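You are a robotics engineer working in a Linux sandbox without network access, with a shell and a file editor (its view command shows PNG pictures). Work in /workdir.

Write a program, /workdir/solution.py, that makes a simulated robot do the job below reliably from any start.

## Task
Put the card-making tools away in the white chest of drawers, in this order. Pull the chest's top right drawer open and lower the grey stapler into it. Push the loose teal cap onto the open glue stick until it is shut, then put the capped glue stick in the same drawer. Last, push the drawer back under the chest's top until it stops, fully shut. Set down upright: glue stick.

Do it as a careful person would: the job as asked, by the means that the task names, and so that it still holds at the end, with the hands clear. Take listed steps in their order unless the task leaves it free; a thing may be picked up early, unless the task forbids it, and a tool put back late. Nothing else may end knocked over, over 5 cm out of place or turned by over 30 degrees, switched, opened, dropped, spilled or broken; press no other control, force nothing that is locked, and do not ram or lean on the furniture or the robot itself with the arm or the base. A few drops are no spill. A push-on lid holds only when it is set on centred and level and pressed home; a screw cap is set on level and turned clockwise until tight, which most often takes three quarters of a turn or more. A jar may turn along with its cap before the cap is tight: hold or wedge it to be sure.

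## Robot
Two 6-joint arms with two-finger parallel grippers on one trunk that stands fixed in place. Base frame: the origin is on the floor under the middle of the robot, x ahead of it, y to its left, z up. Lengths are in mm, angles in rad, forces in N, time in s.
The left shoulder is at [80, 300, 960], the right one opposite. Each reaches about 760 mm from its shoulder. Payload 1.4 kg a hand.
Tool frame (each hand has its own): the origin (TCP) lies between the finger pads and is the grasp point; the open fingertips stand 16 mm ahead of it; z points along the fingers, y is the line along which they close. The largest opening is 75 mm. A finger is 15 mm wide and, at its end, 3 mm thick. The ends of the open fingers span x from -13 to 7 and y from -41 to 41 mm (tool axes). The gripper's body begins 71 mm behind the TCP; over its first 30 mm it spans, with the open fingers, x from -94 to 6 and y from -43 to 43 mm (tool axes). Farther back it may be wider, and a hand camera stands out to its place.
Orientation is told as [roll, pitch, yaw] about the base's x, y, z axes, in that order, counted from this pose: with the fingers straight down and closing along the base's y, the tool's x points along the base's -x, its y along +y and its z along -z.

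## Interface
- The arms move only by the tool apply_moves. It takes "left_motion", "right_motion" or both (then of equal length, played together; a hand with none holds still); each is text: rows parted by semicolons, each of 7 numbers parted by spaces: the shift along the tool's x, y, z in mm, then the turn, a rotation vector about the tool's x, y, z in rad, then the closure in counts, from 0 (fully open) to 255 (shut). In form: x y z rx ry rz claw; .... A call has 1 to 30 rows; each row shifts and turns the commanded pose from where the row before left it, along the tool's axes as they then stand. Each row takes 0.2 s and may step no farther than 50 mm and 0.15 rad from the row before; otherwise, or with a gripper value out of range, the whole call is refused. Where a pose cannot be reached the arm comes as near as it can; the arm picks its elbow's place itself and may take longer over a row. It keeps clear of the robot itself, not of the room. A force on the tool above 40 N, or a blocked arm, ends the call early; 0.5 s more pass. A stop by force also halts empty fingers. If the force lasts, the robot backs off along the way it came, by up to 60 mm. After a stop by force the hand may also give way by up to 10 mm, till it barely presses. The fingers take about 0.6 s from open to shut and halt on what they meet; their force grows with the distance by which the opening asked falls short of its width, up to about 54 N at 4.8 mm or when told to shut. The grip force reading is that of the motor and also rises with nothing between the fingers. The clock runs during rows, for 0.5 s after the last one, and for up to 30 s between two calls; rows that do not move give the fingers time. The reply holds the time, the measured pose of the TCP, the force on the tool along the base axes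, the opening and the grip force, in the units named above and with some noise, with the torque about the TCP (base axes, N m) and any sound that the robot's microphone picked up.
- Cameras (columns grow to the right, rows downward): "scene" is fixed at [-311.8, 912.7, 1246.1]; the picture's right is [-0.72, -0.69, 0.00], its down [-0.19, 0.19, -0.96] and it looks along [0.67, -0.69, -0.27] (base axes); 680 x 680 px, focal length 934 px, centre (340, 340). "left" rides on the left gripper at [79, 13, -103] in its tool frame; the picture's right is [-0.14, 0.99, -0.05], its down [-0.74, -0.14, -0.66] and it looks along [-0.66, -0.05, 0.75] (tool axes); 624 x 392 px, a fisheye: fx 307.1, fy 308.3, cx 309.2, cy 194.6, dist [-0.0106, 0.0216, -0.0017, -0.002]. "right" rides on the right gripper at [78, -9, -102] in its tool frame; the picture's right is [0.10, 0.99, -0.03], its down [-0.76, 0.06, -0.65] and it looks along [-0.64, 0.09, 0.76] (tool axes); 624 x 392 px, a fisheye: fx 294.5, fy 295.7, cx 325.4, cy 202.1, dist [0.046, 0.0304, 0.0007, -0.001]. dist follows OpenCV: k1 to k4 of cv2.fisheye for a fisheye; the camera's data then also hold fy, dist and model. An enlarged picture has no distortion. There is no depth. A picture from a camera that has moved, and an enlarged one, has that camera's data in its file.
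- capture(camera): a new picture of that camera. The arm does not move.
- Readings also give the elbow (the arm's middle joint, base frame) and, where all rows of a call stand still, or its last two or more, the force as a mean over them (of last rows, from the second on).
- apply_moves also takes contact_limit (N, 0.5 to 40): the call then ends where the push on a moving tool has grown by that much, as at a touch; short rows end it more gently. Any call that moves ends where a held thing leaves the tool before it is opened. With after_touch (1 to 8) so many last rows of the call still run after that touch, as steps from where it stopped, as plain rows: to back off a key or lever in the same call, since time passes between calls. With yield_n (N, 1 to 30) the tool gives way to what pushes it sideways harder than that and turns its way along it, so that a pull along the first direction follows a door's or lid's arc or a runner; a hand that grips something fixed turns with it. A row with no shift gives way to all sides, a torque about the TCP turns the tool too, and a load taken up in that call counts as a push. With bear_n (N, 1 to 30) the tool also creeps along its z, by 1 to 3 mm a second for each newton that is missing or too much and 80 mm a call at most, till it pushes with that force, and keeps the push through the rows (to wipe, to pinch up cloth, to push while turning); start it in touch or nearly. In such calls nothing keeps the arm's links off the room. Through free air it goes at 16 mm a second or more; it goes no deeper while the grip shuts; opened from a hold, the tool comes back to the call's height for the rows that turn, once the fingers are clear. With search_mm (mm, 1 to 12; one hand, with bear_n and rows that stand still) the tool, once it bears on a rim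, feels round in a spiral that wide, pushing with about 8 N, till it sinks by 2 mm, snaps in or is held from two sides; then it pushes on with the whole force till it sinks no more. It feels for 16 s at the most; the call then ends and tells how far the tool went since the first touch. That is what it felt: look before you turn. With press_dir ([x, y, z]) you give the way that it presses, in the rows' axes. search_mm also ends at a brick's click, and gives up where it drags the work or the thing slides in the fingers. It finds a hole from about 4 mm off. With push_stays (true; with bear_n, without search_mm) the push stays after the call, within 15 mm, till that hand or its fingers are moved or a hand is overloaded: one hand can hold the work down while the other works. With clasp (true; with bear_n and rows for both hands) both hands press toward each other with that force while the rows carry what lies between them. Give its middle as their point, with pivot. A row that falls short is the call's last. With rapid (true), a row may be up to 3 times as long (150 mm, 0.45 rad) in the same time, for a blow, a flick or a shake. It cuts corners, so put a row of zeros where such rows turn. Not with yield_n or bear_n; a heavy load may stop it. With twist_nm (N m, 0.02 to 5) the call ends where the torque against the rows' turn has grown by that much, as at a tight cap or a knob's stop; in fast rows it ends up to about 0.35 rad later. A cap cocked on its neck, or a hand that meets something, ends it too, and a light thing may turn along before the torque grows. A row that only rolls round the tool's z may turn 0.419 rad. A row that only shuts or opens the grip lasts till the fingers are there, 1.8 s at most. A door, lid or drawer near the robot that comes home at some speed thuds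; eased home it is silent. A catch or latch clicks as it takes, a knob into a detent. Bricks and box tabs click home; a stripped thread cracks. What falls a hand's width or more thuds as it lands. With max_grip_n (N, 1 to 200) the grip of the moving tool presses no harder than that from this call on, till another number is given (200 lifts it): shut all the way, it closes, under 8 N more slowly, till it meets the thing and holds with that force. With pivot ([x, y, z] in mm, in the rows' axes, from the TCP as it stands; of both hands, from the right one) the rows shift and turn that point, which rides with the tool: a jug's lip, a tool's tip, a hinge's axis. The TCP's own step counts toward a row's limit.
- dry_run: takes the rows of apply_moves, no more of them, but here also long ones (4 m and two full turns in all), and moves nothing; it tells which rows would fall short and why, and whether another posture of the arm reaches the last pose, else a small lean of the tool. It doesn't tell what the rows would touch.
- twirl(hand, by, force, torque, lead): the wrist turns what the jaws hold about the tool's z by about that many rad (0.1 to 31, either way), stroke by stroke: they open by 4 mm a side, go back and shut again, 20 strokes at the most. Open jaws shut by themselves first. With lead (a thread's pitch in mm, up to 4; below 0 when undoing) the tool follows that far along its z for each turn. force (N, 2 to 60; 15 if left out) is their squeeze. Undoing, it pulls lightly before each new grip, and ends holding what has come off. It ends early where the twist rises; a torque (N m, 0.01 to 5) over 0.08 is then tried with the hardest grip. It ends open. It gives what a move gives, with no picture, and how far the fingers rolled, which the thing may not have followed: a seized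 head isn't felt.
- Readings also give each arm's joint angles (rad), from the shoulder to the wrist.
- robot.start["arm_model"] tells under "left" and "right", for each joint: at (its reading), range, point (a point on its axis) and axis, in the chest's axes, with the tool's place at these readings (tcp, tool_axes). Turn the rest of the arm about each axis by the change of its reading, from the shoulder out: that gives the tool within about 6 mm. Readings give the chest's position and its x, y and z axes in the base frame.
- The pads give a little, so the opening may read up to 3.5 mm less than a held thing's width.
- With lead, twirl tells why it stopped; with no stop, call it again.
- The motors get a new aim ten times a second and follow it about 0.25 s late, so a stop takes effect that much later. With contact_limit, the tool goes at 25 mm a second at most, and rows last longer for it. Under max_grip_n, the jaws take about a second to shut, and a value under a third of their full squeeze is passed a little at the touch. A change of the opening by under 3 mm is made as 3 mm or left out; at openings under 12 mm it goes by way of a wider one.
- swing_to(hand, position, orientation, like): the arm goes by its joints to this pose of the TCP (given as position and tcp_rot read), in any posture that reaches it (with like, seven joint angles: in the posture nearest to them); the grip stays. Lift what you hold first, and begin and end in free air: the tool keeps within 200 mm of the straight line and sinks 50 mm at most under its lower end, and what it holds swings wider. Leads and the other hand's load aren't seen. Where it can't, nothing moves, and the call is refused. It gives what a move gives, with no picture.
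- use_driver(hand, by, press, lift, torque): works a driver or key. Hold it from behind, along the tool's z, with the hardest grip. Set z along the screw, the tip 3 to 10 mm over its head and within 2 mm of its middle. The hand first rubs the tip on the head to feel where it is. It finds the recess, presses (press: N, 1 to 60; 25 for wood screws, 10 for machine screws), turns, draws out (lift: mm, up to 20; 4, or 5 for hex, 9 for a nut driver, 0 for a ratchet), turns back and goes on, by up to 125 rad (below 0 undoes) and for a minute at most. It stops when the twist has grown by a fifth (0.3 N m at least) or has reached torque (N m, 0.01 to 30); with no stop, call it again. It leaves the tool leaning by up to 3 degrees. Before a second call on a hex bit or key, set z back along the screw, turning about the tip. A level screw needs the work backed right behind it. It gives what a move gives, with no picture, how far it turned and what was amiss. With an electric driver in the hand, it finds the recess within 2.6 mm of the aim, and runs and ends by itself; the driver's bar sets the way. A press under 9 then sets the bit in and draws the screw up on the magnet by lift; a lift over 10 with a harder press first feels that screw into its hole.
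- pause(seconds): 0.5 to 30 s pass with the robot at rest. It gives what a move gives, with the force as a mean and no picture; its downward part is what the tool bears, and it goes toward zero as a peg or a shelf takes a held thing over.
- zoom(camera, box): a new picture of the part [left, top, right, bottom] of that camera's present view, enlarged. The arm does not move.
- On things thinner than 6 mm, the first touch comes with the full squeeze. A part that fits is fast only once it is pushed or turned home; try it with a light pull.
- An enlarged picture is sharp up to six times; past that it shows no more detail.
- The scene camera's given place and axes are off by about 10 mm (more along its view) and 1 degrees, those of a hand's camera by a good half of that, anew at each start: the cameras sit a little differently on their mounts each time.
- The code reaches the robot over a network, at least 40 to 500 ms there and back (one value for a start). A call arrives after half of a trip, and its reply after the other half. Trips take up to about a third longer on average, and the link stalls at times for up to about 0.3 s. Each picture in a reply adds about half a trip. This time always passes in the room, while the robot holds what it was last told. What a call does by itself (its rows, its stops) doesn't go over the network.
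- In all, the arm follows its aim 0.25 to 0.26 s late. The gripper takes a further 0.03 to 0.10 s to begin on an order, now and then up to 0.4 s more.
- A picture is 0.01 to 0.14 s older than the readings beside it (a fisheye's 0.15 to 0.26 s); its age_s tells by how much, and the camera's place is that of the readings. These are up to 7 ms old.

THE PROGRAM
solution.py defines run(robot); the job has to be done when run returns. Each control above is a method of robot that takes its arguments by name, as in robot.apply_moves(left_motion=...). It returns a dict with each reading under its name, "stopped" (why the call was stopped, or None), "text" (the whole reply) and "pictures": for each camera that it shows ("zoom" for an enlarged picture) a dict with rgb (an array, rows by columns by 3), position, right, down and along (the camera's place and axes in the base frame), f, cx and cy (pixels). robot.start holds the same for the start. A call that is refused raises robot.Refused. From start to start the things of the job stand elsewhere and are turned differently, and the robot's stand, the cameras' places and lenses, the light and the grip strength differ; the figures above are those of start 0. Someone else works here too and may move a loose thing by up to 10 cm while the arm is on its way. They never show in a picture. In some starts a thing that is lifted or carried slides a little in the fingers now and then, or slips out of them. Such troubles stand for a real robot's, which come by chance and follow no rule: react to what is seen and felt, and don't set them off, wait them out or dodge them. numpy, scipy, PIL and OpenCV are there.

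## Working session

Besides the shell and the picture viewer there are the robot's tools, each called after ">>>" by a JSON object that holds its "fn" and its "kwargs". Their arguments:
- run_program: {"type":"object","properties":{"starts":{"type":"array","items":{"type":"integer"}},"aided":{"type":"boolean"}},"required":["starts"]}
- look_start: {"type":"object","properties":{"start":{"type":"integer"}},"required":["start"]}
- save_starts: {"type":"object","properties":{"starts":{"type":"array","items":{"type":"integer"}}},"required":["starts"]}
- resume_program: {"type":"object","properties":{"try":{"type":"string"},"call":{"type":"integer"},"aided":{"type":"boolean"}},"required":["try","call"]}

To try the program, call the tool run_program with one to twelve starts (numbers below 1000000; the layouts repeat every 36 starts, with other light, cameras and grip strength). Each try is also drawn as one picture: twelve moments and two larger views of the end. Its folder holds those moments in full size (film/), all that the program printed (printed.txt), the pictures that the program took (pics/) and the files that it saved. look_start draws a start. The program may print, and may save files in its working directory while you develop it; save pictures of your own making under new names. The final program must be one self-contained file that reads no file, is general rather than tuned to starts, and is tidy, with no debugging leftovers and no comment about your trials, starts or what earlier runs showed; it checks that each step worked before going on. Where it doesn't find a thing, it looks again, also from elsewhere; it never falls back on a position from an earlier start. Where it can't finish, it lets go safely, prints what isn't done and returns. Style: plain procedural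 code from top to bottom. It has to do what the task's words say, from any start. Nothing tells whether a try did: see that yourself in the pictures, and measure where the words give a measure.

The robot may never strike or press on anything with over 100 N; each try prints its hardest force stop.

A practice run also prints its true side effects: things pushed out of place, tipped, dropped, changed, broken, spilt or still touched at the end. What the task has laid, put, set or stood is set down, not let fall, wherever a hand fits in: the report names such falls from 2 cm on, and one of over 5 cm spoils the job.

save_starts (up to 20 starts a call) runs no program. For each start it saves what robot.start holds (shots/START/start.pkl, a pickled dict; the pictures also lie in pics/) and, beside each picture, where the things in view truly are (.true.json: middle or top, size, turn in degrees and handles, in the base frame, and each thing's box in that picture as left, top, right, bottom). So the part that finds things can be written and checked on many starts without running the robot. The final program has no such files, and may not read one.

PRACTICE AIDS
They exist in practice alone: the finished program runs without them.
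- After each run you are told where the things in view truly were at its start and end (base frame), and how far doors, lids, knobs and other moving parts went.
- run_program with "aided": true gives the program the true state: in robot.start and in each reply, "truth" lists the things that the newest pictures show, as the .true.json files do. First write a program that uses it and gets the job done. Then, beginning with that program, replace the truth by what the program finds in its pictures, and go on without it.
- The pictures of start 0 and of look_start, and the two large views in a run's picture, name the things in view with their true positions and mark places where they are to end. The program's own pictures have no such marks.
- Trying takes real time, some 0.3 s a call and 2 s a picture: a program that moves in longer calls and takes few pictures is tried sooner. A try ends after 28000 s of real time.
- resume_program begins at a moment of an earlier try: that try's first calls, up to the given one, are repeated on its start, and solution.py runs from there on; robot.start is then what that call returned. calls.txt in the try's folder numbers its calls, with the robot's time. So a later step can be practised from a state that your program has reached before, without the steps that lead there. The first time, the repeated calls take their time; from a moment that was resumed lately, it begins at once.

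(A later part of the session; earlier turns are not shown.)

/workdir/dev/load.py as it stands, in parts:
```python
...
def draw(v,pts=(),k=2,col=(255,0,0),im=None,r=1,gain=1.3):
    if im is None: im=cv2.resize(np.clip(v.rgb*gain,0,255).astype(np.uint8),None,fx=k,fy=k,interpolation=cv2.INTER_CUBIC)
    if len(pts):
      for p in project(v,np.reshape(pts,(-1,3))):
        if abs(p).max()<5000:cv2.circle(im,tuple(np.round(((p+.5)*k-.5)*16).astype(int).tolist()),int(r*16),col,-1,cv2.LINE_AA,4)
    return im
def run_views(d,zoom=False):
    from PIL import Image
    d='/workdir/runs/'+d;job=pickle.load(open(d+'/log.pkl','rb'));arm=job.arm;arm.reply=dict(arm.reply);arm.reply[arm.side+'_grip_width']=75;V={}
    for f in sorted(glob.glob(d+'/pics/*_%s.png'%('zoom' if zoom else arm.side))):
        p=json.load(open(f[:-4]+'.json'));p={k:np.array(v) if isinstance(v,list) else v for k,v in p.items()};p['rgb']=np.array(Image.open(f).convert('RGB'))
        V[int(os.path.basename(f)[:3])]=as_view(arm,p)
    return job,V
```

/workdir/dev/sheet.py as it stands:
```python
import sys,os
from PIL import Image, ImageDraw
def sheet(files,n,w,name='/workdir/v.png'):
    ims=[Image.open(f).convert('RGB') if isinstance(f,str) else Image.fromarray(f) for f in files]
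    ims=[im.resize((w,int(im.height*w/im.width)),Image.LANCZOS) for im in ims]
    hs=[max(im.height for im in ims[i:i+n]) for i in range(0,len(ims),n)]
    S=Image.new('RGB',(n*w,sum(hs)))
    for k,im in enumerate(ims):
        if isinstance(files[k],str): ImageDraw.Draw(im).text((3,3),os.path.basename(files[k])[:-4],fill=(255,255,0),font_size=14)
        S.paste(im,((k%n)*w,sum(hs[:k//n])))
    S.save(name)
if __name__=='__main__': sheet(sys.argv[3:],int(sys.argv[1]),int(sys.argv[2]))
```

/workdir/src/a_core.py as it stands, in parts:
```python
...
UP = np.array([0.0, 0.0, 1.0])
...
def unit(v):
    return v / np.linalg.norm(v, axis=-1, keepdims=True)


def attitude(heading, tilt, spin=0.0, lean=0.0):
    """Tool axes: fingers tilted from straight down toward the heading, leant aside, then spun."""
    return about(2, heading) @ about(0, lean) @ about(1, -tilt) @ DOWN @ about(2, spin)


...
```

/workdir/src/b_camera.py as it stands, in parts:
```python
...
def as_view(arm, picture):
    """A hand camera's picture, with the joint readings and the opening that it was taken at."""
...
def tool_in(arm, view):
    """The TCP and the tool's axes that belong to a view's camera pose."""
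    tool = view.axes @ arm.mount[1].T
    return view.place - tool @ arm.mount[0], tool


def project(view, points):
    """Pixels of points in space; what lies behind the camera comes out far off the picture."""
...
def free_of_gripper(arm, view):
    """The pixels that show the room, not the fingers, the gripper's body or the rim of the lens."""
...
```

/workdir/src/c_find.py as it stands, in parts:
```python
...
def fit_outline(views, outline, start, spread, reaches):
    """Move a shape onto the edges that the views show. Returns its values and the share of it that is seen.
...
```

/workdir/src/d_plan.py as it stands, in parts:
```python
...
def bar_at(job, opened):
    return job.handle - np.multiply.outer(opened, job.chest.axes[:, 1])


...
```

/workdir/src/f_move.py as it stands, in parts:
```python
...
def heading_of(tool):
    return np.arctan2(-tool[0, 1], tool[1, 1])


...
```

```bash
cd /workdir && grep -h -B1 '^in place' runs/02[1-4]_start*/notes.txt | grep -A1 '^fit' | grep -v '^--' | paste - - | sed -E 's/fit \[[^]]*\]//; s/ +/ /g' | sort -n | head -20; python - <<'EOF'
import json,glob,numpy as np,pickle,sys
sys.path.insert(0,'/workdir/dev')
for d in sorted(glob.glob('/workdir/runs/02[46]_start*')):
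    job=pickle.load(open(d+'/log.pkl','rb'));a=job.arm
    p=json.load(open(d+f'/pics/000_{a.side}.json'))
    print(d[-3:],a.side,a.mount[0].round(),a.mount[1][:,2].round(2),round(p['fy']),round(p['cy']),np.round(p['dist'][:2],3))
EOF
```

```text
 0.45	in place None
 0.5	in place None
 0.65	in place [-0.29 -0.56 -0.02]
 0.85	in place [ 0.54 -0.09 0.01]
 0.85	in place [ 1.4 -0.22 0.02]
 0.85	in place [-0.05 0. -0. ]
 0.85	in place [0.5 0.64 0.06]
 0.85	in place [2.19 2.88 0.05]
 0.9	in place [ 0.21 -0.3 0.01]
 0.9	in place [-0.11 0.16 -0. ]
 0.9	in place [-1.04 -1.34 -0.06]
 0.9	in place [0.22 0.29 0.01]
 0.9	in place [0.41 0.87 0.02]
 0.9	in place [1.58 4.71 0.25]
 0.9	in place [2.22 0.05 0.09]
 0.9	in place [2.26 2.97 0.05]
 0.93	in place [-1.42 -2.85 -0.1 ]
 0.93	in place [-1.57 -2.74 -0.11]
 0.95	in place [ 0.69 -0.02 0.02]
 0.95	in place [-0.18 -0.13 -0. ]
123 right [  90.   -7. -111.] [-0.64  0.01  0.77] 308 184 [0.024 0.023]
128 right [  84.  -19. -107.] [-0.58  0.04  0.81] 324 204 [0.028 0.03 ]
129 right [  89.  -13. -107.] [-0.56  0.04  0.83] 315 195 [0.011 0.011]
133 left [ 87.   3. -96.] [-0.62 -0.09  0.78] 335 204 [0.02  0.019]
134 right [  86.   -7. -103.] [-0.65  0.07  0.76] 315 194 [-0.008  0.032]
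135 left [  83.   14. -109.] [-0.59 -0.02  0.8 ] 331 199 [0.025 0.017]
136 right [  79.   -9. -103.] [-0.66  0.07  0.75] 300 193 [0.017 0.019]
137 left [  75.    5. -103.] [-0.59 -0.05  0.8 ] 320 194 [0.028 0.018]
138 left [  79.    9. -100.] [-0.59 -0.04  0.81] 320 200 [0.006 0.015]
139 left [  86.    2. -103.] [-0.6  -0.06  0.79] 332 198 [0.029 0.033]
140 left [  80.   14. -106.] [-0.63 -0.04  0.78] 319 189 [0.042 0.026]
141 left [  80.    2. -111.] [-0.64 -0.09  0.76] 304 194 [0.023 0.002]
149 right [  86.  -10. -110.] [-0.65  0.09  0.75] 317 206 [0.034 0.025]
153 left [ 80.  11. -97.] [-0.65 -0.12  0.75] 338 193 [0.012 0.015]
```

```bash
cd /workdir/dev && cat > t40.py <<'EOF'
from load import *
for d in ('026_start153','026_start149','024_start133','024_start123','024_start128'):
    job,V=run_views(d);arm=job.arm;v=list(V.values())[1]
    print(d)
    for back in (28,40,50):
        out=[]
        for tilt in (0,0.2,0.4,0.6,0.8,1.0):
            tool=attitude(0.0,tilt);a=np.array([-back,0,32.]);o=a-(58-32+38)*tool[:,2]
            r=[]
            for p in (o,a):
                v.place,v.axes=p+tool@arm.mount[0],tool@arm.mount[1]
                r.append(int(project(v,np.array([-75.,0,0]))[1]))
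            out.append(tuple(r))
        print(' ',back,out)
EOF
python t40.py
```

```text
026_start153
  28 [(8, 37), (1, 30), (-1, 28), (0, 33), (6, 48), (18, 75)]
  40 [(28, 65), (21, 58), (17, 55), (17, 57), (20, 66), (28, 83)]
  50 [(44, 88), (37, 80), (32, 75), (30, 75), (30, 79), (34, 89)]
026_start149
  28 [(35, 62), (29, 56), (27, 55), (28, 60), (34, 72), (46, 94)]
  40 [(53, 87), (47, 80), (44, 78), (44, 80), (47, 87), (54, 101)]
  50 [(68, 106), (62, 99), (57, 95), (55, 95), (56, 98), (59, 106)]
024_start133
  28 [(44, 77), (38, 72), (36, 71), (38, 78), (45, 95), (58, 124)]
  40 [(64, 105), (58, 99), (55, 97), (55, 101), (58, 111), (67, 129)]
  50 [(80, 127), (74, 120), (69, 116), (67, 117), (68, 122), (73, 133)]
024_start123
  28 [(31, 58), (26, 53), (24, 53), (25, 58), (32, 71), (43, 93)]
  40 [(48, 82), (43, 76), (40, 74), (40, 77), (43, 84), (50, 98)]
  50 [(62, 100), (56, 94), (52, 90), (51, 90), (51, 94), (55, 102)]
024_start128
  28 [(64, 92), (58, 86), (56, 85), (57, 90), (64, 104), (75, 127)]
  40 [(82, 117), (76, 111), (73, 108), (73, 111), (76, 119), (83, 134)]
  50 [(97, 137), (91, 130), (86, 126), (84, 126), (85, 129), (89, 138)]
```

```bash
cd /workdir && ls runs/025_start149/pics | grep png | sed 's/.png//; s/_right/r/; s/_zoom/z/' | tr '\n' ' '; python dev/sheet.py 5 280 $(ls runs/025_start149/pics/*_right.png | sed -n 18,47p)
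```

```text
000_left 000r 000_scene 005r 007r 010r 012r 015r 017r 020r 022r 025r 027r 030r 032r 069r 071r 088r 090r 094r 096r 103r 106r 112r 117r 119r 122r 124r 126r 129r 140r 142r 144r 146r 174r 177r 184r 187r 190r 194r 196r 199r 201r 212r 214r 218r 220r 227r 230r 237r 244r 246r 248r 250r 255z 258r 259z 275r 277r 282r 284r 288r 294r 296r 298z 300r 301z 317r 320r 322r 324r 328r 330r 333r 335r 338r 340r 341z 344z 347z 350z 368r 371r 372z 374r 376r 378r 379z 391r 393r 424r 427r 
```

View /workdir/v.png

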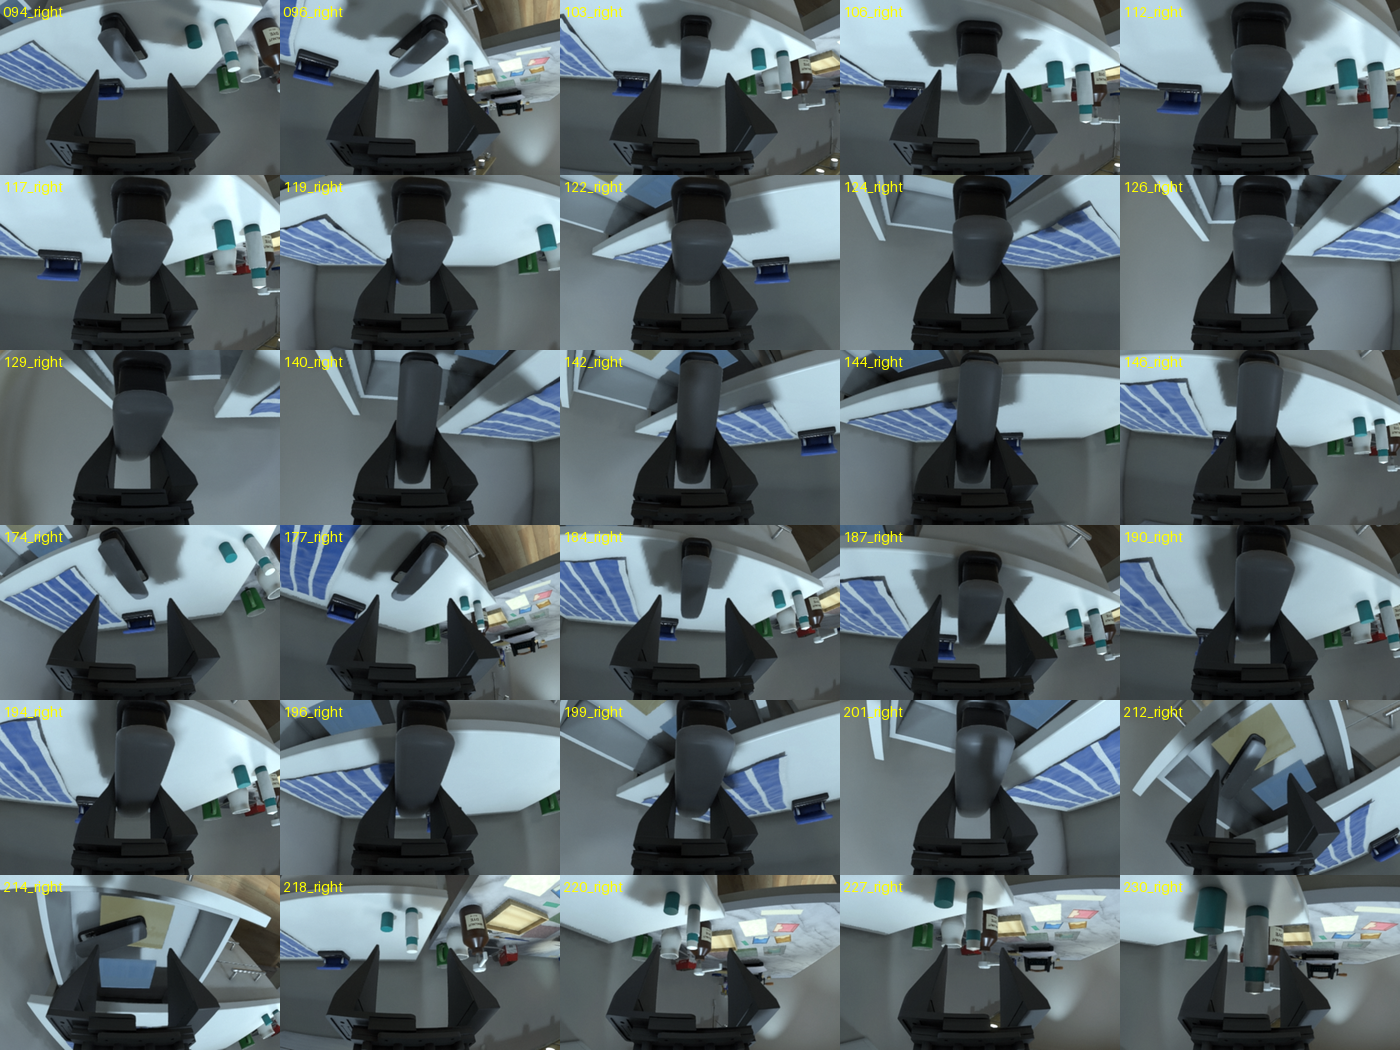

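```bash
cd /workdir/dev && cat > t41.py <<'EOF'
from load import *
job=pickle.load(open('/workdir/runs/026_start149/log.pkl','rb'));arm=job.arm
from PIL import Image
arm.reply=dict(arm.reply)
for k in (112,126,129,140,201):
    f=f'/workdir/runs/025_start149/pics/{k:03d}_right.png'
    p=json.load(open(f[:-4]+'.json'));p={k:np.array(v) if isinstance(v,list) else v for k,v in p.items()};p['rgb']=np.array(Image.open(f).convert('RGB'))
    v=as_view(arm,p);pl,ax=tool_in(arm,v)
    print(k,((pl-bar_at(job,209))@job.chest.axes).round(),round(heading_of(job.chest.axes.T@ax),2),np.arccos(-ax[2,2]).round(2))
EOF
python t41.py; cd ..; sed -n 100,122p runs/025_start149/calls.txt | tr '\n' ';'; echo; ls runs/025_start149/film; for d in runs/02[1-6]_start*; do [ -f $d/notes.txt ] && echo "${d##*start}: $(sed -n '/STEP stow_stapler/,/STEP cap_stick/p' $d/notes.txt | grep -E '^put' | sed -E 's/ +/ /g' | tr '\n' '|')"; done
```

```text
112 [-341.  331.  139.] 1.79 0.7
126 [ -6. 150. 167.] -0.04 0.7
129 [ 52. 118. 169.] -0.39 0.7
140 [-17. 153. 166.] 0.09 0.7
201 [ 40. 170. 162.] 0.39 0.49
100 198.2 s apply_moves;101 198.6 s capture;102 201.9 s apply_moves;103 202.3 s capture;104 203.9 s apply_moves;105 208.8 s apply_moves;106 210.4 s apply_moves;107 211.9 s apply_moves;108 213.4 s apply_moves;109 220.4 s apply_moves;110 221.7 s apply_moves;111 225.4 s apply_moves;112 225.8 s capture;113 229.3 s apply_moves;114 229.7 s capture;115 233.2 s apply_moves;116 233.7 s capture;117 236.9 s apply_moves;118 237.3 s capture;119 239.1 s apply_moves;120 240.4 s apply_moves;121 241.7 s apply_moves;122 243.0 s apply_moves;
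00_0s.png
01_25s.png
02_70s.png
03_92s.png
04_119s.png
05_180s.png
06_225s.png
07_318s.png
08_399s.png
09_497s.png
10_688s.png
11_736s.png
106: put 0.49 0.4 [ 39. 180. -50.] 0.46|
107: put 0.13 0.1 [ -0. 140. -50.] 0.29|
109: put 0.55 0.4 [ 39. 170. -50.] 0.4|
116: put 0.27 0.2 [ 13. 170. -50.] 0.45|
117: put 0.64 0.5 [ 39. 180. -50.] 0.48|
118: put 0.3 0.2 [ 13. 160. -50.] 0.43|
119: put 0.44 0.3 [ 26. 170. -50.] 0.47|
120: put 0.13 0.1 [ -0. 140. -50.] 0.34|
121: put 0.77 0.6 [ 39. 130. -50.] -0.52|
122: put 0.96 0.6 [ 39. 180. -50.] 0.47|
123: 
124: put 0.34 0.2 [ 13. 170. -50.] 0.42|
125: put 0.56 0.3 [ 39. 150. -50.] 0.23|
126: put 0.84 0.5 [ 39. 170. -50.] 0.44|
127: put 0.46 0.3 [ 26. 170. -50.] 0.48|
128: 
129: put 0.15 0.1 [ -0. 150. -50.] 0.43|put 0.18 0.1 [ -0. 140. -50.] 0.32|
130: put 0.09 0.1 [ 0. 160. -50.] 0.42|
131: put 1.15 0.8 [ 52. 180. -50.] 0.41|
132: put 0.5 0.3 [ 26. 170. -50.] 0.49|
123: 
128: 
123: put 1.31 0.7 [ 52. 120. -50.] -0.41|
128: put 1.01 0.8 [ 52. 180. -50.] 0.47|put 0.87 0.6 [ 39. 180. -50.] 0.49|
129: put 0.15 0.1 [ 0. 150. -50.] 0.43|
133: put 0.36 0.3 [ 26. 180. -50.] 0.5|
134: put 0.15 0.1 [ 0. 140. -50.] 0.32|
135: put 0.46 0.2 [ -0. 170. -50.] 0.62|
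136: put 0.8 0.7 [ 39. 190. -50.] 0.55|
137: put 0.53 0.4 [ 39. 180. -50.] 0.5|
138: put 0.25 0.2 [ 13. 170. -50.] 0.49|
139: put 0.13 0.1 [ 0. 140. -50.] 0.34|
140: put 0.44 0.2 [ 0. 170. -50.] 0.57|
141: put 0.49 0.3 [ 39. 150. -50.] 0.21|
149: put 1.34 0.6 [ 52. 130. -50.] -0.38|
153: 
```

```bash
cd /workdir && cat > solution.py <<'EOF'
import numpy as np
def run(robot):
    T={}
    for cam in ('right','scene'):
        T.update({t['name']:t for t in robot.capture(camera=cam).get('truth',[])})
    for n,t in T.items():
        if n=='stapler' or n.startswith('top right'): print({k:v for k,v in t.items() if k!='box'})
EOF
```

```text
(no output)
```

>>> {"fn": "resume_program", "kwargs": {"try": "025_start149", "call": 118, "aided": true}}

```text
start 149: the program ran to its end; ended at 239 s after 2 calls; force stops 0; side effects: stapler arm is still touched; picture: runs/027_start149/film.png
truly, at the start (base frame, mm): top right craft chest drawer middle [325.0, -913.0, 720.0], slid to 0.0 (shut 0.0, open 333.0); stapler middle [542.0, -655.0, 859.0], turned 143.0 degrees; glue stick middle [641.0, -522.0, 886.0], turned 23.0 degrees; paper offcut middle [650.0, -276.0, 783.0], its own corners [[607.0, -232.0, 783.0], [671.0, -334.0, 783.0], [692.0, -320.0, 783.0], [629.0, -219.0, 783.0]], 100% lying open; glue stick cap middle [616.0, -566.0, 860.0], turned -140.0 degrees; tea bag pocket middle [717.0, -192.0, 783.0], its own corners [[669.0, -172.0, 783.0], [707.0, -243.0, 783.0], [765.0, -211.0, 783.0], [727.0, -141.0, 783.0]], 100% lying open; stapler arm middle [541.0, -655.0, 884.0], turned to -0.0 degrees (shut 0.0, open 9.0); card blank middle [773.0, -288.0, 783.0], its own corners [[789.0, -216.0, 783.0], [700.0, -296.0, 783.0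], [757.0, -359.0, 783.0], [846.0, -279.0, 783.0]], 100% lying open; dye pump middle [798.0, -459.0, 937.0], slid to -0.0 (shut 0.0, open 13.0); tea bag pocket middle [797.0, -123.0, 783.0], its own corners [[797.0, -71.0, 783.0], [746.0, -133.0, 783.0], [796.0, -175.0, 783.0], [848.0, -113.0, 783.0]], 100% lying open; walnut dye bottle middle [810.0, -466.0, 844.0], turned -118.0 degrees
truly, at the end (base frame, mm): top right craft chest drawer middle [195.0, -748.0, 720.0], slid to 210.0 (shut 0.0, open 333.0); stapler middle [436.0, -678.0, 888.0], turned 137.0 degrees; glue stick middle [641.0, -522.0, 886.0], turned 23.0 degrees; stapler arm middle [426.0, -667.0, 909.0], turned to -0.0 degrees (shut 0.0, open 9.0); glue stick cap middle [616.0, -566.0, 860.0], turned -140.0 degrees; top left craft chest drawer middle [606.0, -692.0, 720.0], slid to 0.0 (shut 0.0, open 333.0); dish cloth middle [350.0, -948.0, 843.0], its own corners [[367.0, -727.0, 844.0], [137.0, -924.0, 844.0], [331.0, -1158.0, 844.0], [560.0, -961.0, 845.0]], 100% lying open; hole punch lever middle [598.0, -915.0, 897.0], turned to -0.0 degrees (shut 0.0, open 16.0); wave folder flap middle [267.0, -839.0, 689.0], turned to -0.0 degrees (shut 0.0, open 178.0); wave embossing folder middle [267.0, -839.0, 687.0], turned -139.0 degrees; hole punch middle [604.0, -922.0, 861.0], turned -142.0 degrees; second left craft chest drawer middle [606.0, -692.0, 547.0], slid to 0.0 (shut 0.0, open 333.0); dye pump middle [798.0, -459.0, 937.0], slid to -0.0 (shut 0.0, open 13.0); walnut dye bottle middle [810.0, -466.0, 844.0], turned -118.0 degrees; second right craft chest drawer middle [325.0, -913.0, 547.0], slid to 0.0 (shut 0.0, open 333.0)
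truly, parts that move: top right craft chest drawer slides from 0 (shut) to 333 (open) mm: 0 at the start, 0 to 210 on the way, 210 at the end; stapler arm turns from 0 (shut) to 9 (open) degrees: -0 at the start, -0 to 3.8 on the way, -0 at the end; dye pump slides from 0 (shut) to 13 (open) mm: -0 at the start, -0 to -0 on the way, -0 at the end; second right craft chest drawer slides from 0 (shut) to 333 (open) mm: 0 at the start, 0 to 0 on the way, 0 at the end; top left craft chest drawer slides from 0 (shut) to 333 (open) mm: 0 at the start, 0 to 0 on the way, 0 at the end; third right craft chest drawer slides from 0 (shut) to 333 (open) mm: 0 at the start, 0 to 0 on the way, 0 at the end; hole punch lever turns from 0 (shut) to 16 (open) degrees: -0 at the start, -0 to -0 on the way, -0 at the end; second left craft chest drawer slides from 0 (shut) to 333 (open) mm: 0 at the start, 0 to 0 on the way, 0 at the end
{'name': 'top right craft chest drawer', 'centre': [195.0, -748.0, 720.0], 'handles': [[81.0, -603.0, 736.0]], 'moves': 'slides', 'axis': [-0.62, 0.79, 0.0], 'now': 210.0, 'shut_open': [0.0, 333.0]}
{'name': 'stapler', 'centre': [436.0, -678.0, 888.0], 'size': [150.0, 38.0, 32.0], 'yaw': 137.0, 'tilt': 32, 'foot_top_z': [835.0, 942.0]}
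{'name': 'top right craft chest drawer inside', 'top': [230.0, -792.0, 686.0], 'size': [269.0, 344.0], 'yaw': -142.0}
```

```bash
cd /workdir && cp dev/solution_025.py solution.py
```

```text
(no output)
```

```bash
cd /workdir && sed -n 90,111p runs/025_start149/calls.txt | tr '\n' ';'; cat > solution.py <<'EOF'
import numpy as np
def run(robot):
    T={}
    for cam in ('right','scene'):
        T.update({t['name']:t for t in robot.capture(camera=cam).get('truth',[])})
    for n,t in T.items():
        if n=='stapler' or n.startswith('top right'): print({k:v for k,v in t.items() if k!='box'})
EOF
```

```text
90 180.2 s apply_moves;91 181.5 s apply_moves;92 182.8 s apply_moves;93 183.2 s capture;94 187.1 s apply_moves;95 187.5 s capture;96 190.8 s apply_moves;97 191.2 s capture;98 194.5 s apply_moves;99 194.9 s capture;100 198.2 s apply_moves;101 198.6 s capture;102 201.9 s apply_moves;103 202.3 s capture;104 203.9 s apply_moves;105 208.8 s apply_moves;106 210.4 s apply_moves;107 211.9 s apply_moves;108 213.4 s apply_moves;109 220.4 s apply_moves;110 221.7 s apply_moves;111 225.4 s apply_moves;
```

>>> {"fn": "resume_program", "kwargs": {"try": "025_start149", "call": 104, "aided": true}}

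```text
start 149: the program ran to its end; ended at 205 s after 2 calls; force stops 0; side effects: stapler arm is still touched; picture: runs/028_start149/film.png
truly, at the start (base frame, mm): top right craft chest drawer middle [325.0, -913.0, 720.0], slid to 0.0 (shut 0.0, open 333.0); stapler middle [542.0, -655.0, 859.0], turned 143.0 degrees; glue stick middle [641.0, -522.0, 886.0], turned 23.0 degrees; paper offcut middle [650.0, -276.0, 783.0], its own corners [[607.0, -232.0, 783.0], [671.0, -334.0, 783.0], [692.0, -320.0, 783.0], [629.0, -219.0, 783.0]], 100% lying open; glue stick cap middle [616.0, -566.0, 860.0], turned -140.0 degrees; tea bag pocket middle [717.0, -192.0, 783.0], its own corners [[669.0, -172.0, 783.0], [707.0, -243.0, 783.0], [765.0, -211.0, 783.0], [727.0, -141.0, 783.0]], 100% lying open; stapler arm middle [541.0, -655.0, 884.0], turned to -0.0 degrees (shut 0.0, open 9.0); card blank middle [773.0, -288.0, 783.0], its own corners [[789.0, -216.0, 783.0], [700.0, -296.0, 783.0], [757.0, -359.0, 783.0], [846.0, -279.0, 783.0]], 100% lying open; dye pump middle [798.0, -459.0, 937.0], slid to -0.0 (shut 0.0, open 13.0); tea bag pocket middle [797.0, -123.0, 783.0], its own corners [[797.0, -71.0, 783.0], [746.0, -133.0, 783.0], [796.0, -175.0, 783.0], [848.0, -113.0, 783.0]], 100% lying open; walnut dye bottle middle [810.0, -466.0, 844.0], turned -118.0 degrees
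truly, at the end (base frame, mm): top right craft chest drawer middle [195.0, -748.0, 720.0], slid to 210.0 (shut 0.0, open 333.0); stapler middle [105.0, -737.0, 876.0], turned 17.0 degrees; glue stick middle [641.0, -522.0, 886.0], turned 23.0 degrees; stapler arm middle [107.0, -737.0, 901.0], turned to -0.0 degrees (shut 0.0, open 9.0); brick folder flap middle [174.0, -721.0, 689.0], turned to -0.0 degrees (shut 0.0, open 178.0); brick embossing folder middle [174.0, -721.0, 687.0], turned -142.0 degrees; wave folder flap middle [267.0, -839.0, 689.0], turned to -0.0 degrees (shut 0.0, open 178.0); wave embossing folder middle [267.0, -839.0, 687.0], turned -139.0 degrees; dish cloth middle [350.0, -948.0, 843.0], its own corners [[367.0, -727.0, 844.0], [137.0, -924.0, 844.0], [331.0, -1158.0, 844.0], [560.0, -961.0, 845.0]], 100% lying open; second right craft chest drawer middle [325.0, -913.0, 547.0], slid to 0.0 (shut 0.0, open 333.0)
truly, parts that move: top right craft chest drawer slides from 0 (shut) to 333 (open) mm: 0 at the start, 0 to 210 on the way, 210 at the end; stapler arm turns from 0 (shut) to 9 (open) degrees: -0 at the start, -0 to -0 on the way, -0 at the end; dye pump slides from 0 (shut) to 13 (open) mm: -0 at the start, -0 to -0 on the way, -0 at the end; second right craft chest drawer slides from 0 (shut) to 333 (open) mm: 0 at the start, 0 to 0 on the way, 0 at the end; top left craft chest drawer slides from 0 (shut) to 333 (open) mm: 0 at the start, 0 to 0 on the way, 0 at the end; third right craft chest drawer slides from 0 (shut) to 333 (open) mm: 0 at the start, 0 to 0 on the way, 0 at the end; hole punch lever turns from 0 (shut) to 16 (open) degrees: -0 at the start, -0 to -0 on the way, -0 at the end; second left craft chest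 drawer slides from 0 (shut) to 333 (open) mm: 0 at the start, 0 to 0 on the way, 0 at the end
{'name': 'top right craft chest drawer', 'centre': [195.0, -748.0, 720.0], 'handles': [[81.0, -603.0, 736.0]], 'moves': 'slides', 'axis': [-0.62, 0.79, 0.0], 'now': 210.0, 'shut_open': [0.0, 333.0]}
{'name': 'stapler', 'centre': [105.0, -737.0, 876.0], 'size': [150.0, 38.0, 32.0], 'yaw': 17.0, 'tilt': 1, 'foot_top_z': [859.0, 893.0]}
{'name': 'top right craft chest drawer inside', 'top': [230.0, -792.0, 686.0], 'size': [269.0, 344.0], 'yaw': -142.0}
```

```bash
cd /workdir && cp dev/solution_025.py solution.py
```

```text
(no output)
```

```bash
cd /workdir/dev && cat > t42.py <<'EOF'
from load import *
import re
for d in sorted(glob.glob('/workdir/runs/02[0146]_start*')):
    try: job=pickle.load(open(d+'/log.pkl','rb'))
    except Exception: continue
    txt=open(d+'/notes.txt').read()
    if 'STEP cap_stick' not in txt: continue
    part=txt.split('STEP stow_stapler')[1].split('STEP cap_stick')[0]
    put=[l for l in part.split('\n') if l.startswith('put')][-1];nums=[float(x) for x in re.findall(r'-?\d+\.?\d*',put)]
    left=[l for l in part.split('\n') if l.startswith('left')][-1];L=[float(x) for x in re.findall(r'-?\d+\.?\d*',left)]
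    D=None;S=None
    for e in job.log:
        T={t['name']:t for t in e[3] or []}
        if 'top right craft chest drawer' in T: D=T['top right craft chest drawer']
        if 'stapler' in T: S=T['stapler']
    if D is None: print(d[-3:],'no drawer');continue
    y=-unit(np.array(D['axis']));ax=np.c_[np.cross(y,UP),y,UP]
    c=np.array(S['centre'] if S else L[:3])
    true=(c-D['handles'][0])@ax
    print(d[-12:],job.arm.side[0],'tilt',nums[1],'plan',nums[2:4],'err',(true[:2]-nums[2:4]).round(),'handle est-true',((bar_at(job,D['now'])-D['handles'][0])@ax).round(),'w',round(job.chest.width))
EOF
python t42.py
```

```text
021_start106 l tilt 0.4 plan [39.0, 180.0] err [-8. -0.] handle est-true [-15.  -9.  -2.] w 722
021_start107 l tilt 0.1 plan [-0.0, 140.0] err [-5.  5.] handle est-true [-10. -13.   4.] w 733
021_start109 l tilt 0.4 plan [39.0, 170.0] err [-3.  1.] handle est-true [-10.  -4.   3.] w 725
021_start116 l tilt 0.2 plan [13.0, 170.0] err [-4.  3.] handle est-true [-23.  -1.   7.] w 724
021_start117 l tilt 0.5 plan [39.0, 180.0] err [-3.  1.] handle est-true [-2. 13. -1.] w 734
021_start118 l tilt 0.2 plan [13.0, 160.0] err [-10.   1.] handle est-true [-24. -11.   7.] w 716
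021_start119 l tilt 0.3 plan [26.0, 170.0] err [-7.  1.] handle est-true [-10. -13.   2.] w 727
021_start120 r tilt 0.1 plan [-0.0, 140.0] err [ 7. -8.] handle est-true [20. -7.  4.] w 742
024_start123 r tilt 0.7 plan [52.0, 120.0] err [ 7. 12.] handle est-true [23. -4. -4.] w 740
024_start128 r tilt 0.6 plan [39.0, 180.0] err [3. 2.] handle est-true [11.  9. -5.] w 740
024_start129 r tilt 0.1 plan [0.0, 150.0] err [1. 5.] handle est-true [ 6.  3. -7.] w 739
024_start133 l tilt 0.3 plan [26.0, 180.0] err [-8. -3.] handle est-true [-13.  -5.   3.] w 738
024_start134 r tilt 0.1 plan [0.0, 140.0] err [ 7. -7.] handle est-true [ 5. -0.  5.] w 737
024_start135 l tilt 0.2 plan [-0.0, 170.0] err [-0. -7.] handle est-true [-16. -12.   1.] w 729
024_start136 r tilt 0.7 plan [39.0, 190.0] err [17. 15.] handle est-true [16.  4. -0.] w 736
024_start137 l tilt 0.4 plan [39.0, 180.0] err [-5. -3.] handle est-true [-14.   7.   5.] w 741
024_start138 l tilt 0.2 plan [13.0, 170.0] err [-6. -0.] handle est-true [-5.  6. -2.] w 730
024_start139 l tilt 0.1 plan [0.0, 140.0] err [ -2. -13.] handle est-true [-1.  4.  3.] w 742
024_start140 l tilt 0.2 plan [0.0, 170.0] err [-10.  -0.] handle est-true [-11.   7.  -1.] w 719
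024_start141 l tilt 0.3 plan [39.0, 150.0] err [-9.  1.] handle est-true [-26. -18.   4.] w 721
026_start149 r tilt 0.6 plan [52.0, 130.0] err [9. 1.] handle est-true [12.  3. -5.] w 732
```

```bash
cd /workdir/dev && cat > t43.py <<'EOF'
from load import *
from sheet import sheet
ims=[]
for d in ('026_start149','024_start136','024_start141'):
    job,V=run_views(d)
    op=[float(l.split()[1]) for l in open('/workdir/runs/'+d+'/notes.txt') if l.startswith('bar')][-2]
    nb=len([l for l in open('/workdir/runs/'+d+'/notes.txt') if l.startswith('bar')])-2
    vs=list(V.values())[1+12+2*(nb-1):][:2]+job.drawer_views[:1]
    pts=np.vstack([np.linspace([x,67,57],[x,op+20,57],12) for x in (-147,-134,134,147)]+[np.linspace([-177,y,84],[177,y,84],20) for y in (35,55)]+[np.linspace([-86,0,0],[86,0,0],5)])
    for v in vs: ims.append(draw(v,bar_at(job,op)+pts@job.chest.axes.T,k=1,r=1.3))
sheet(ims,3,480)
EOF
python t43.py
```

```text
(no output)
```

View /workdir/v.png

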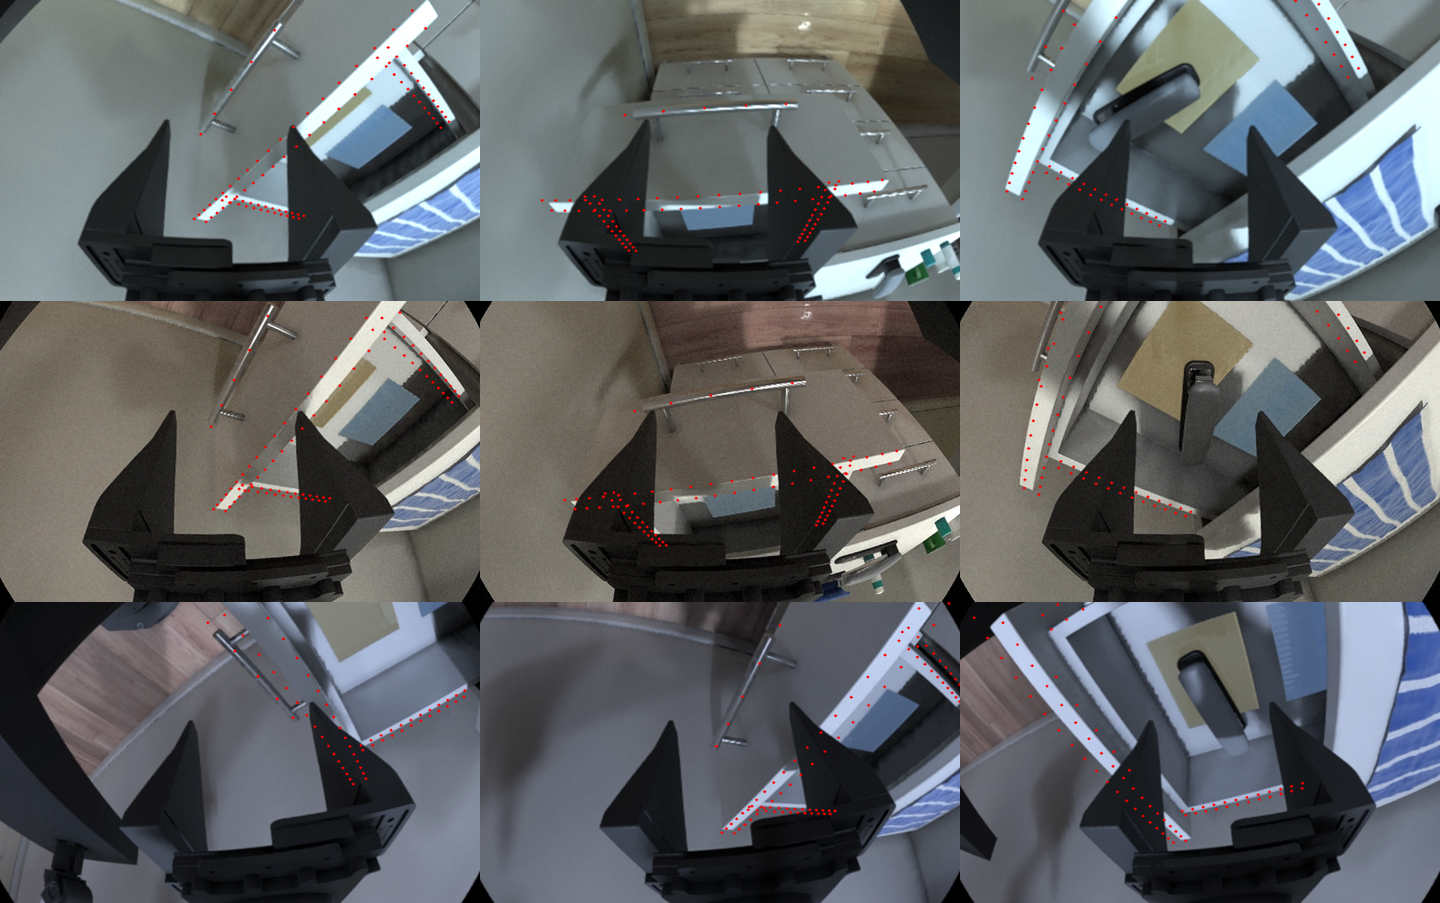

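```bash
cd /workdir/dev && cat > t44.py <<'EOF'
from load import *
import re
def rim_outline(chest, opened):
    rims = [(np.linspace([x, 75, 57], [x, opened + 10, 57], 16), [6.3, 0, 0]) for x in (-140.7, 140.7)]
    rims += [(np.linspace([-170, 45, 84], [170, 45, 84], 24), [0, 9.5, 0])]
    def outline(bar, view):
        return [(view.light, bar + (middle + side * np.array(half)) @ chest.axes.T, bar + middle @ chest.axes.T)
                for middle, half in rims for side in (-1, 1)]
    return outline
E=[]
for d in sorted(glob.glob('/workdir/runs/02[0146]_start*')):
    try: job=pickle.load(open(d+'/log.pkl','rb'))
    except Exception: continue
    txt=open(d+'/notes.txt').read()
    if 'STEP cap_stick' not in txt: continue
    op=[float(l.split()[1]) for l in txt.split('STEP stow_stapler')[0].split('\n') if l.startswith('bar')][-1]
    part=txt.split('STEP stow_stapler')[1].split('STEP cap_stick')[0]
    put=[l for l in part.split('\n') if l.startswith('put')][-1];nums=[float(x) for x in re.findall(r'-?\d+\.?\d*',put)]
    left=[l for l in part.split('\n') if l.startswith('left')][-1];L=[float(x) for x in re.findall(r'-?\d+\.?\d*',left)]
    D=None;S=None
    for e in job.log:
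        T={t['name']:t for t in e[3] or []}
        if 'top right craft chest drawer' in T: D=T['top right craft chest drawer']
        if 'stapler' in T: S=T['stapler']
    y=-unit(np.array(D['axis']));ax=np.c_[np.cross(y,UP),y,UP]
    c=np.array(S['centre'] if S else L[:3])
    err=((c-D['handles'][0])@ax)[:2]-nums[2:4]
    views=job.drawer_views
    for v in views: v.free=free_of_gripper(job.arm,v)
    bar=bar_at(job,op)
    fits=[fit_outline(views,rim_outline(job.chest,op),bar+s*job.chest.axes[:,0],[8,8,3],(8,5,3)) for s in (0,-10,10)]
    val,seen=max(fits,key=lambda f:f[1])
    dv=(val-bar)@job.chest.axes
    E.append(np.r_[err,err+dv[:2]])
    print(d[-3:],job.arm.side[0],'err',err.round(),'fit',dv.round(1),np.round([f[1] for f in fits],2),'left',(err+dv[:2]).round())
print(np.mean(E,0),np.std(E,0))
EOF
python t44.py
```

```text
106 l err [-8. -0.] fit [-1.6  2.1 -3.6] [0.71 0.74 0.71] left [-9.  2.]
107 l err [-5.  5.] fit [ 2.4  1.8 -5.2] [0.9  0.72 0.88] left [-3.  7.]
109 l err [-3.  1.] fit [-7.   4.1 -2.2] [0.74 0.72 0.64] left [-10.   5.]
116 l err [-4.  3.] fit [-1.9  3.2 -4.4] [0.83 0.79 0.71] left [-6.  7.]
117 l err [-3.  1.] fit [ 4.7  0.8 -8.5] [1.   0.58 0.99] left [2. 2.]
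118 l err [-10.   1.] fit [12.9  5.1 -2.2] [0.66 0.67 0.81] left [3. 6.]
119 l err [-7.  1.] fit [-0.8  2.3 -6. ] [0.62 0.59 0.53] left [-8.  4.]
120 r err [ 7. -8.] fit [-5.5  0.6 -3.8] [0.94 0.94 0.46] left [ 1. -7.]
123 r err [ 7. 12.] fit [-8.6 -2.5  0.3] [0.91 0.91 0.4 ] left [-2.  9.]
128 r err [3. 2.] fit [-9.  -3.3  1.6] [0.89 0.89 0.38] left [-6. -1.]
129 r err [1. 5.] fit [-8.3 -1.8  2.1] [0.92 0.92 0.45] left [-7.  3.]
133 l err [-8. -3.] fit [13.8 -0.5 -0.7] [0.23 0.25 0.25] left [ 6. -4.]
134 r err [ 7. -7.] fit [-5.9  3.3 -5.9] [0.95 0.95 0.39] left [ 1. -3.]
135 l err [-0. -7.] fit [ 6.2  0.4 -7.9] [0.98 0.73 0.98] left [ 6. -6.]
136 r err [17. 15.] fit [-11.2  -5.1  -1.3] [0.94 0.94 0.33] left [ 6. 10.]
137 l err [-5. -3.] fit [-6.5 10.9 -4.7] [0.69 0.56 0.65] left [-12.   8.]
138 l err [-6. -0.] fit [-3.4  3.4 -2.1] [0.78 0.76 0.73] left [-10.   3.]
139 l err [ -2. -13.] fit [  2.6   7.1 -10.4] [0.92 0.52 0.51] left [ 0. -6.]
140 l err [-10.  -0.] fit [-0.6  2.3 -4. ] [0.71 0.71 0.65] left [-10.   2.]
141 l err [-9.  1.] fit [12.5  1.3 -7. ] [0.72 0.7  0.77] left [3. 2.]
149 r err [9. 1.] fit [-10.   -0.2  -2.2] [0.86 0.86 0.39] left [-1.  1.]
[-1.41  0.35 -2.61  2.04] [7.1  6.1  5.73 4.98]
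```

```bash
cd /workdir/dev && python - <<'EOF'
s=open('t44.py').read()
s=s.replace("    val,seen=max(fits","""    for v in views:
        val,seen=max([fit_outline([v],rim_outline(job.chest,op),bar+s*job.chest.axes[:,0]+t*job.chest.axes[:,1],[8,8,3],(8,5,3)) for s in (0,-10,10) for t in (0,-10,10)],key=lambda f:f[1])
        print('  ',((val-bar)@job.chest.axes).round(),round(seen,2),v.read.round(1),end='')
    val,seen=max(fits""").replace("'fit',dv.round(1),np.round([f[1] for f in fits],2),'left',(err+dv[:2]).round()","")
open('t45.py','w').write(s)
EOF
python t45.py | sed -E 's/ +/ /g; s/\[ /[/g'
```

```text
 [-4. 4. -2.] 1.0 [0.3 0.9 1.1 1.1 1.5 -0.5] [12. 2. -2.] 0.77 [0.3 0.9 1.1 1.1 1.6 0.5]106 l err [-8. -0.]
 [-6. 6. -0.] 0.94 [0.4 0.9 1. 1.1 1.6 -0.5] [2. 3. -5.] 0.89 [0.4 0.9 1.1 1.1 1.6 0.5]107 l err [-5. 5.]
 [-7. 4. -2.] 0.95 [0.4 0.9 1.1 1.1 1.6 -0.5] [8. 4. -3.] 0.65 [0.4 0.9 1.1 1.2 1.6 0.4]109 l err [-3. 1.]
 [-5. 4. -3.] 0.95 [0.4 0.9 1. 1.2 1.5 -0.4] [11. 4. -2.] 0.66 [0.3 0.9 1. 1.2 1.5 0.6]116 l err [-4. 3.]
 [-7. 4. -3.] 1.0 [0.1 0.9 0.9 1.2 1.5 -0.5] [5. 2. -8.] 1.0 [0.1 1. 0.9 1.3 1.6 0.5]117 l err [-3. 1.]
 [-9. 7. -0.] 1.0 [0.5 0.8 1.2 1.1 1.5 -0.5] [13. 5. -2.] 0.72 [0.5 0.8 1.2 1.1 1.5 0.4]118 l err [-10. 1.]
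 [-12. 6. -1.] 0.98 [0.1 0.8 1.2 1.1 1.6 -0.5] [12. 3. -1.] 0.76 [0.1 0.8 1.2 1. 1.6 0.5]119 l err [-7. 1.]
 [-6. 0. -3.] 1.0 [-1.3 0.6 1.5 1. 1.5 0.5] [-5. 1. -4.] 0.92 [-1.3 0.6 1.5 1. 1.5 -0.5]120 r err [7. -8.]
 [-7. -4. 1.] 0.9 [-1.2 0.7 1.3 1. 1.6 0.5] [-9. -2. 0.] 0.96 [-1.1 0.7 1.3 1. 1.6 -0.5]123 r err [7. 12.]
 [-8. -4. 2.] 0.96 [-1.3 0.7 1.3 1.1 1.5 0.3] [-9. -3. 1.] 0.89 [-1.2 0.7 1.3 1.1 1.5 -0.5]128 r err [3. 2.]
 [-9. -2. 3.] 0.88 [-1.1 0.8 1.1 1.2 1.6 0.4] [-8. -2. 2.] 0.96 [-1.1 0.8 1.2 1.2 1.6 -0.6]129 r err [1. 5.]
 [-14. 14. -2.] 0.85 [-0.6 0.8 1.1 1.2 1.6 -0.5] [13. 12. -1.] 0.59 [-0.7 0.8 1.1 1.2 1.6 0.5]133 l err [-8. -3.]
 [-6. 3. -5.] 0.94 [-1.4 0.8 1.1 1.2 1.6 0.5] [-6. 4. -6.] 0.95 [-1.4 0.8 1.1 1.2 1.6 -0.5]134 r err [7. -7.]
 [-2. 3. -4.] 1.0 [0.1 0.8 1.1 1.1 1.5 -0.5] [6. 2. -8.] 0.97 [0.1 0.8 1.1 1. 1.6 0.6]135 l err [-0. -7.]
 [-10. -5. -1.] 0.98 [-1.3 0.8 1.2 1.2 1.5 0.5] [-12. -1. -2.] 0.97 [-1.2 0.8 1.2 1.2 1.5 -0.5]136 r err [17. 15.]
 [-9. 13. -3.] 0.95 [-0.5 0.8 1.2 1.2 1.5 -0.5] [12. 11. -1.] 0.68 [-0.5 0.8 1.2 1.2 1.5 0.5]137 l err [-5. -3.]
 [-4. 3. -2.] 0.98 [0.4 1. 0.9 1.3 1.6 -0.4] [8. 4. -2.] 0.69 [0.4 1. 0.9 1.3 1.6 0.5]138 l err [-6. -0.]
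 [-10. 9. -2.] 0.78 [-0.6 0.9 1. 1.2 1.6 -0.4] [3. 8. -10.] 0.97 [-0.7 0.9 1. 1.2 1.6 0.5]139 l err [-2. -13.]
 [-4. 4. -2.] 1.0 [0.3 0.8 1.1 1.1 1.5 -0.6] [15. 2. -2.] 0.71 [0.4 0.8 1.2 1.1 1.6 0.5]140 l err [-10. -0.]
 [12. 7. -1.] 0.96 [0.5 0.8 1.2 1. 1.5 -0.5] [14. 1. -2.] 0.71 [0.5 0.8 1.2 1. 1.6 0.5]141 l err [-9. 1.]
 [-9. -2. -1.] 0.85 [-1.3 0.8 1.2 1.1 1.6 0.5] [-10. 1. -2.] 0.95 [-1.3 0.8 1.2 1.1 1.6 -0.5]149 r err [9. 1.]
[-1.41 0.35 -2.61 2.04] [7.1 6.1 5.73 4.98]
```

```bash
cd /workdir/dev && cat > t46.py <<'EOF'
from load import *
from sheet import sheet
ims=[]
for d in ('021_start119','024_start140'):
    job=pickle.load(open('/workdir/runs/'+d+'/log.pkl','rb'))
    op=[float(l.split()[1]) for l in open('/workdir/runs/'+d+'/notes.txt') if l.startswith('bar')][-2]
    pts=np.vstack([np.linspace([x,67,57],[x,op+20,57],12) for x in (-147,-134,134,147)]+[np.linspace([-177,y,84],[177,y,84],20) for y in (35,55)]+[np.linspace([-86,0,0],[86,0,0],5)])
    for v in job.drawer_views: ims.append(draw(v,bar_at(job,op)+pts@job.chest.axes.T,k=1,r=1.3))
sheet(ims,2,624)
EOF
python t46.py
```

```text
(no output)
```

View /workdir/v.png

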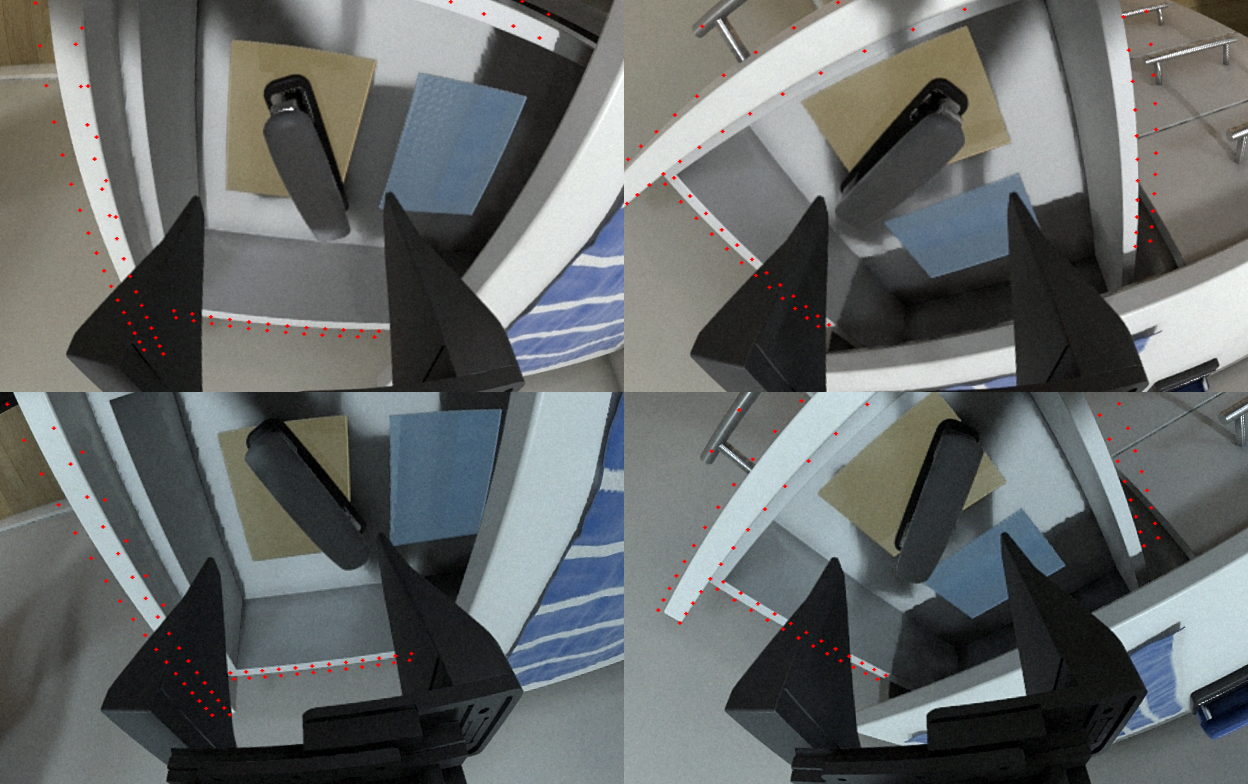

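```bash
cd /workdir/dev && cat > t47.py <<'EOF'
from load import *
for d in sorted(glob.glob('/workdir/runs/02[0146]_start*')):
    try: job=pickle.load(open(d+'/log.pkl','rb'))
    except Exception: continue
    T={}
    for e in job.log: T.update({t['name']:t for t in e[3] or []})
    T.update({t['name']:t for t in job.idle_arm.reply.get('truth',[])})
    T.update({t['name']:t for t in job.arm.reply.get('truth',[])})
    I=T.get('top right craft chest drawer inside');R=T.get('top right craft chest drawer');L=T.get('top left craft chest drawer')
    y=-unit(np.array(R['axis']));ax=np.c_[np.cross(y,UP),y,UP]
    print(d[-3:],job.arm.side[0],I and I['size'],L and np.linalg.norm(np.array(R['centre'])+y*R['now']-L['centre']).round(),I and R['handles'][0][2]-I['top'][2],round(job.chest.width),np.degrees(job.arm.offsets).round(1),(job.arm.mount[0]-job.arm.stated_mount[0]).round())
EOF
python t47.py
```

```text
Traceback (most recent call last):
  File "/workdir/dev/t47.py", line 6, in <module>
    for e in job.log: T.update({t['name']:t for t in e[3] or []})
                                                     ~^^^
IndexError: tuple index out of range
```

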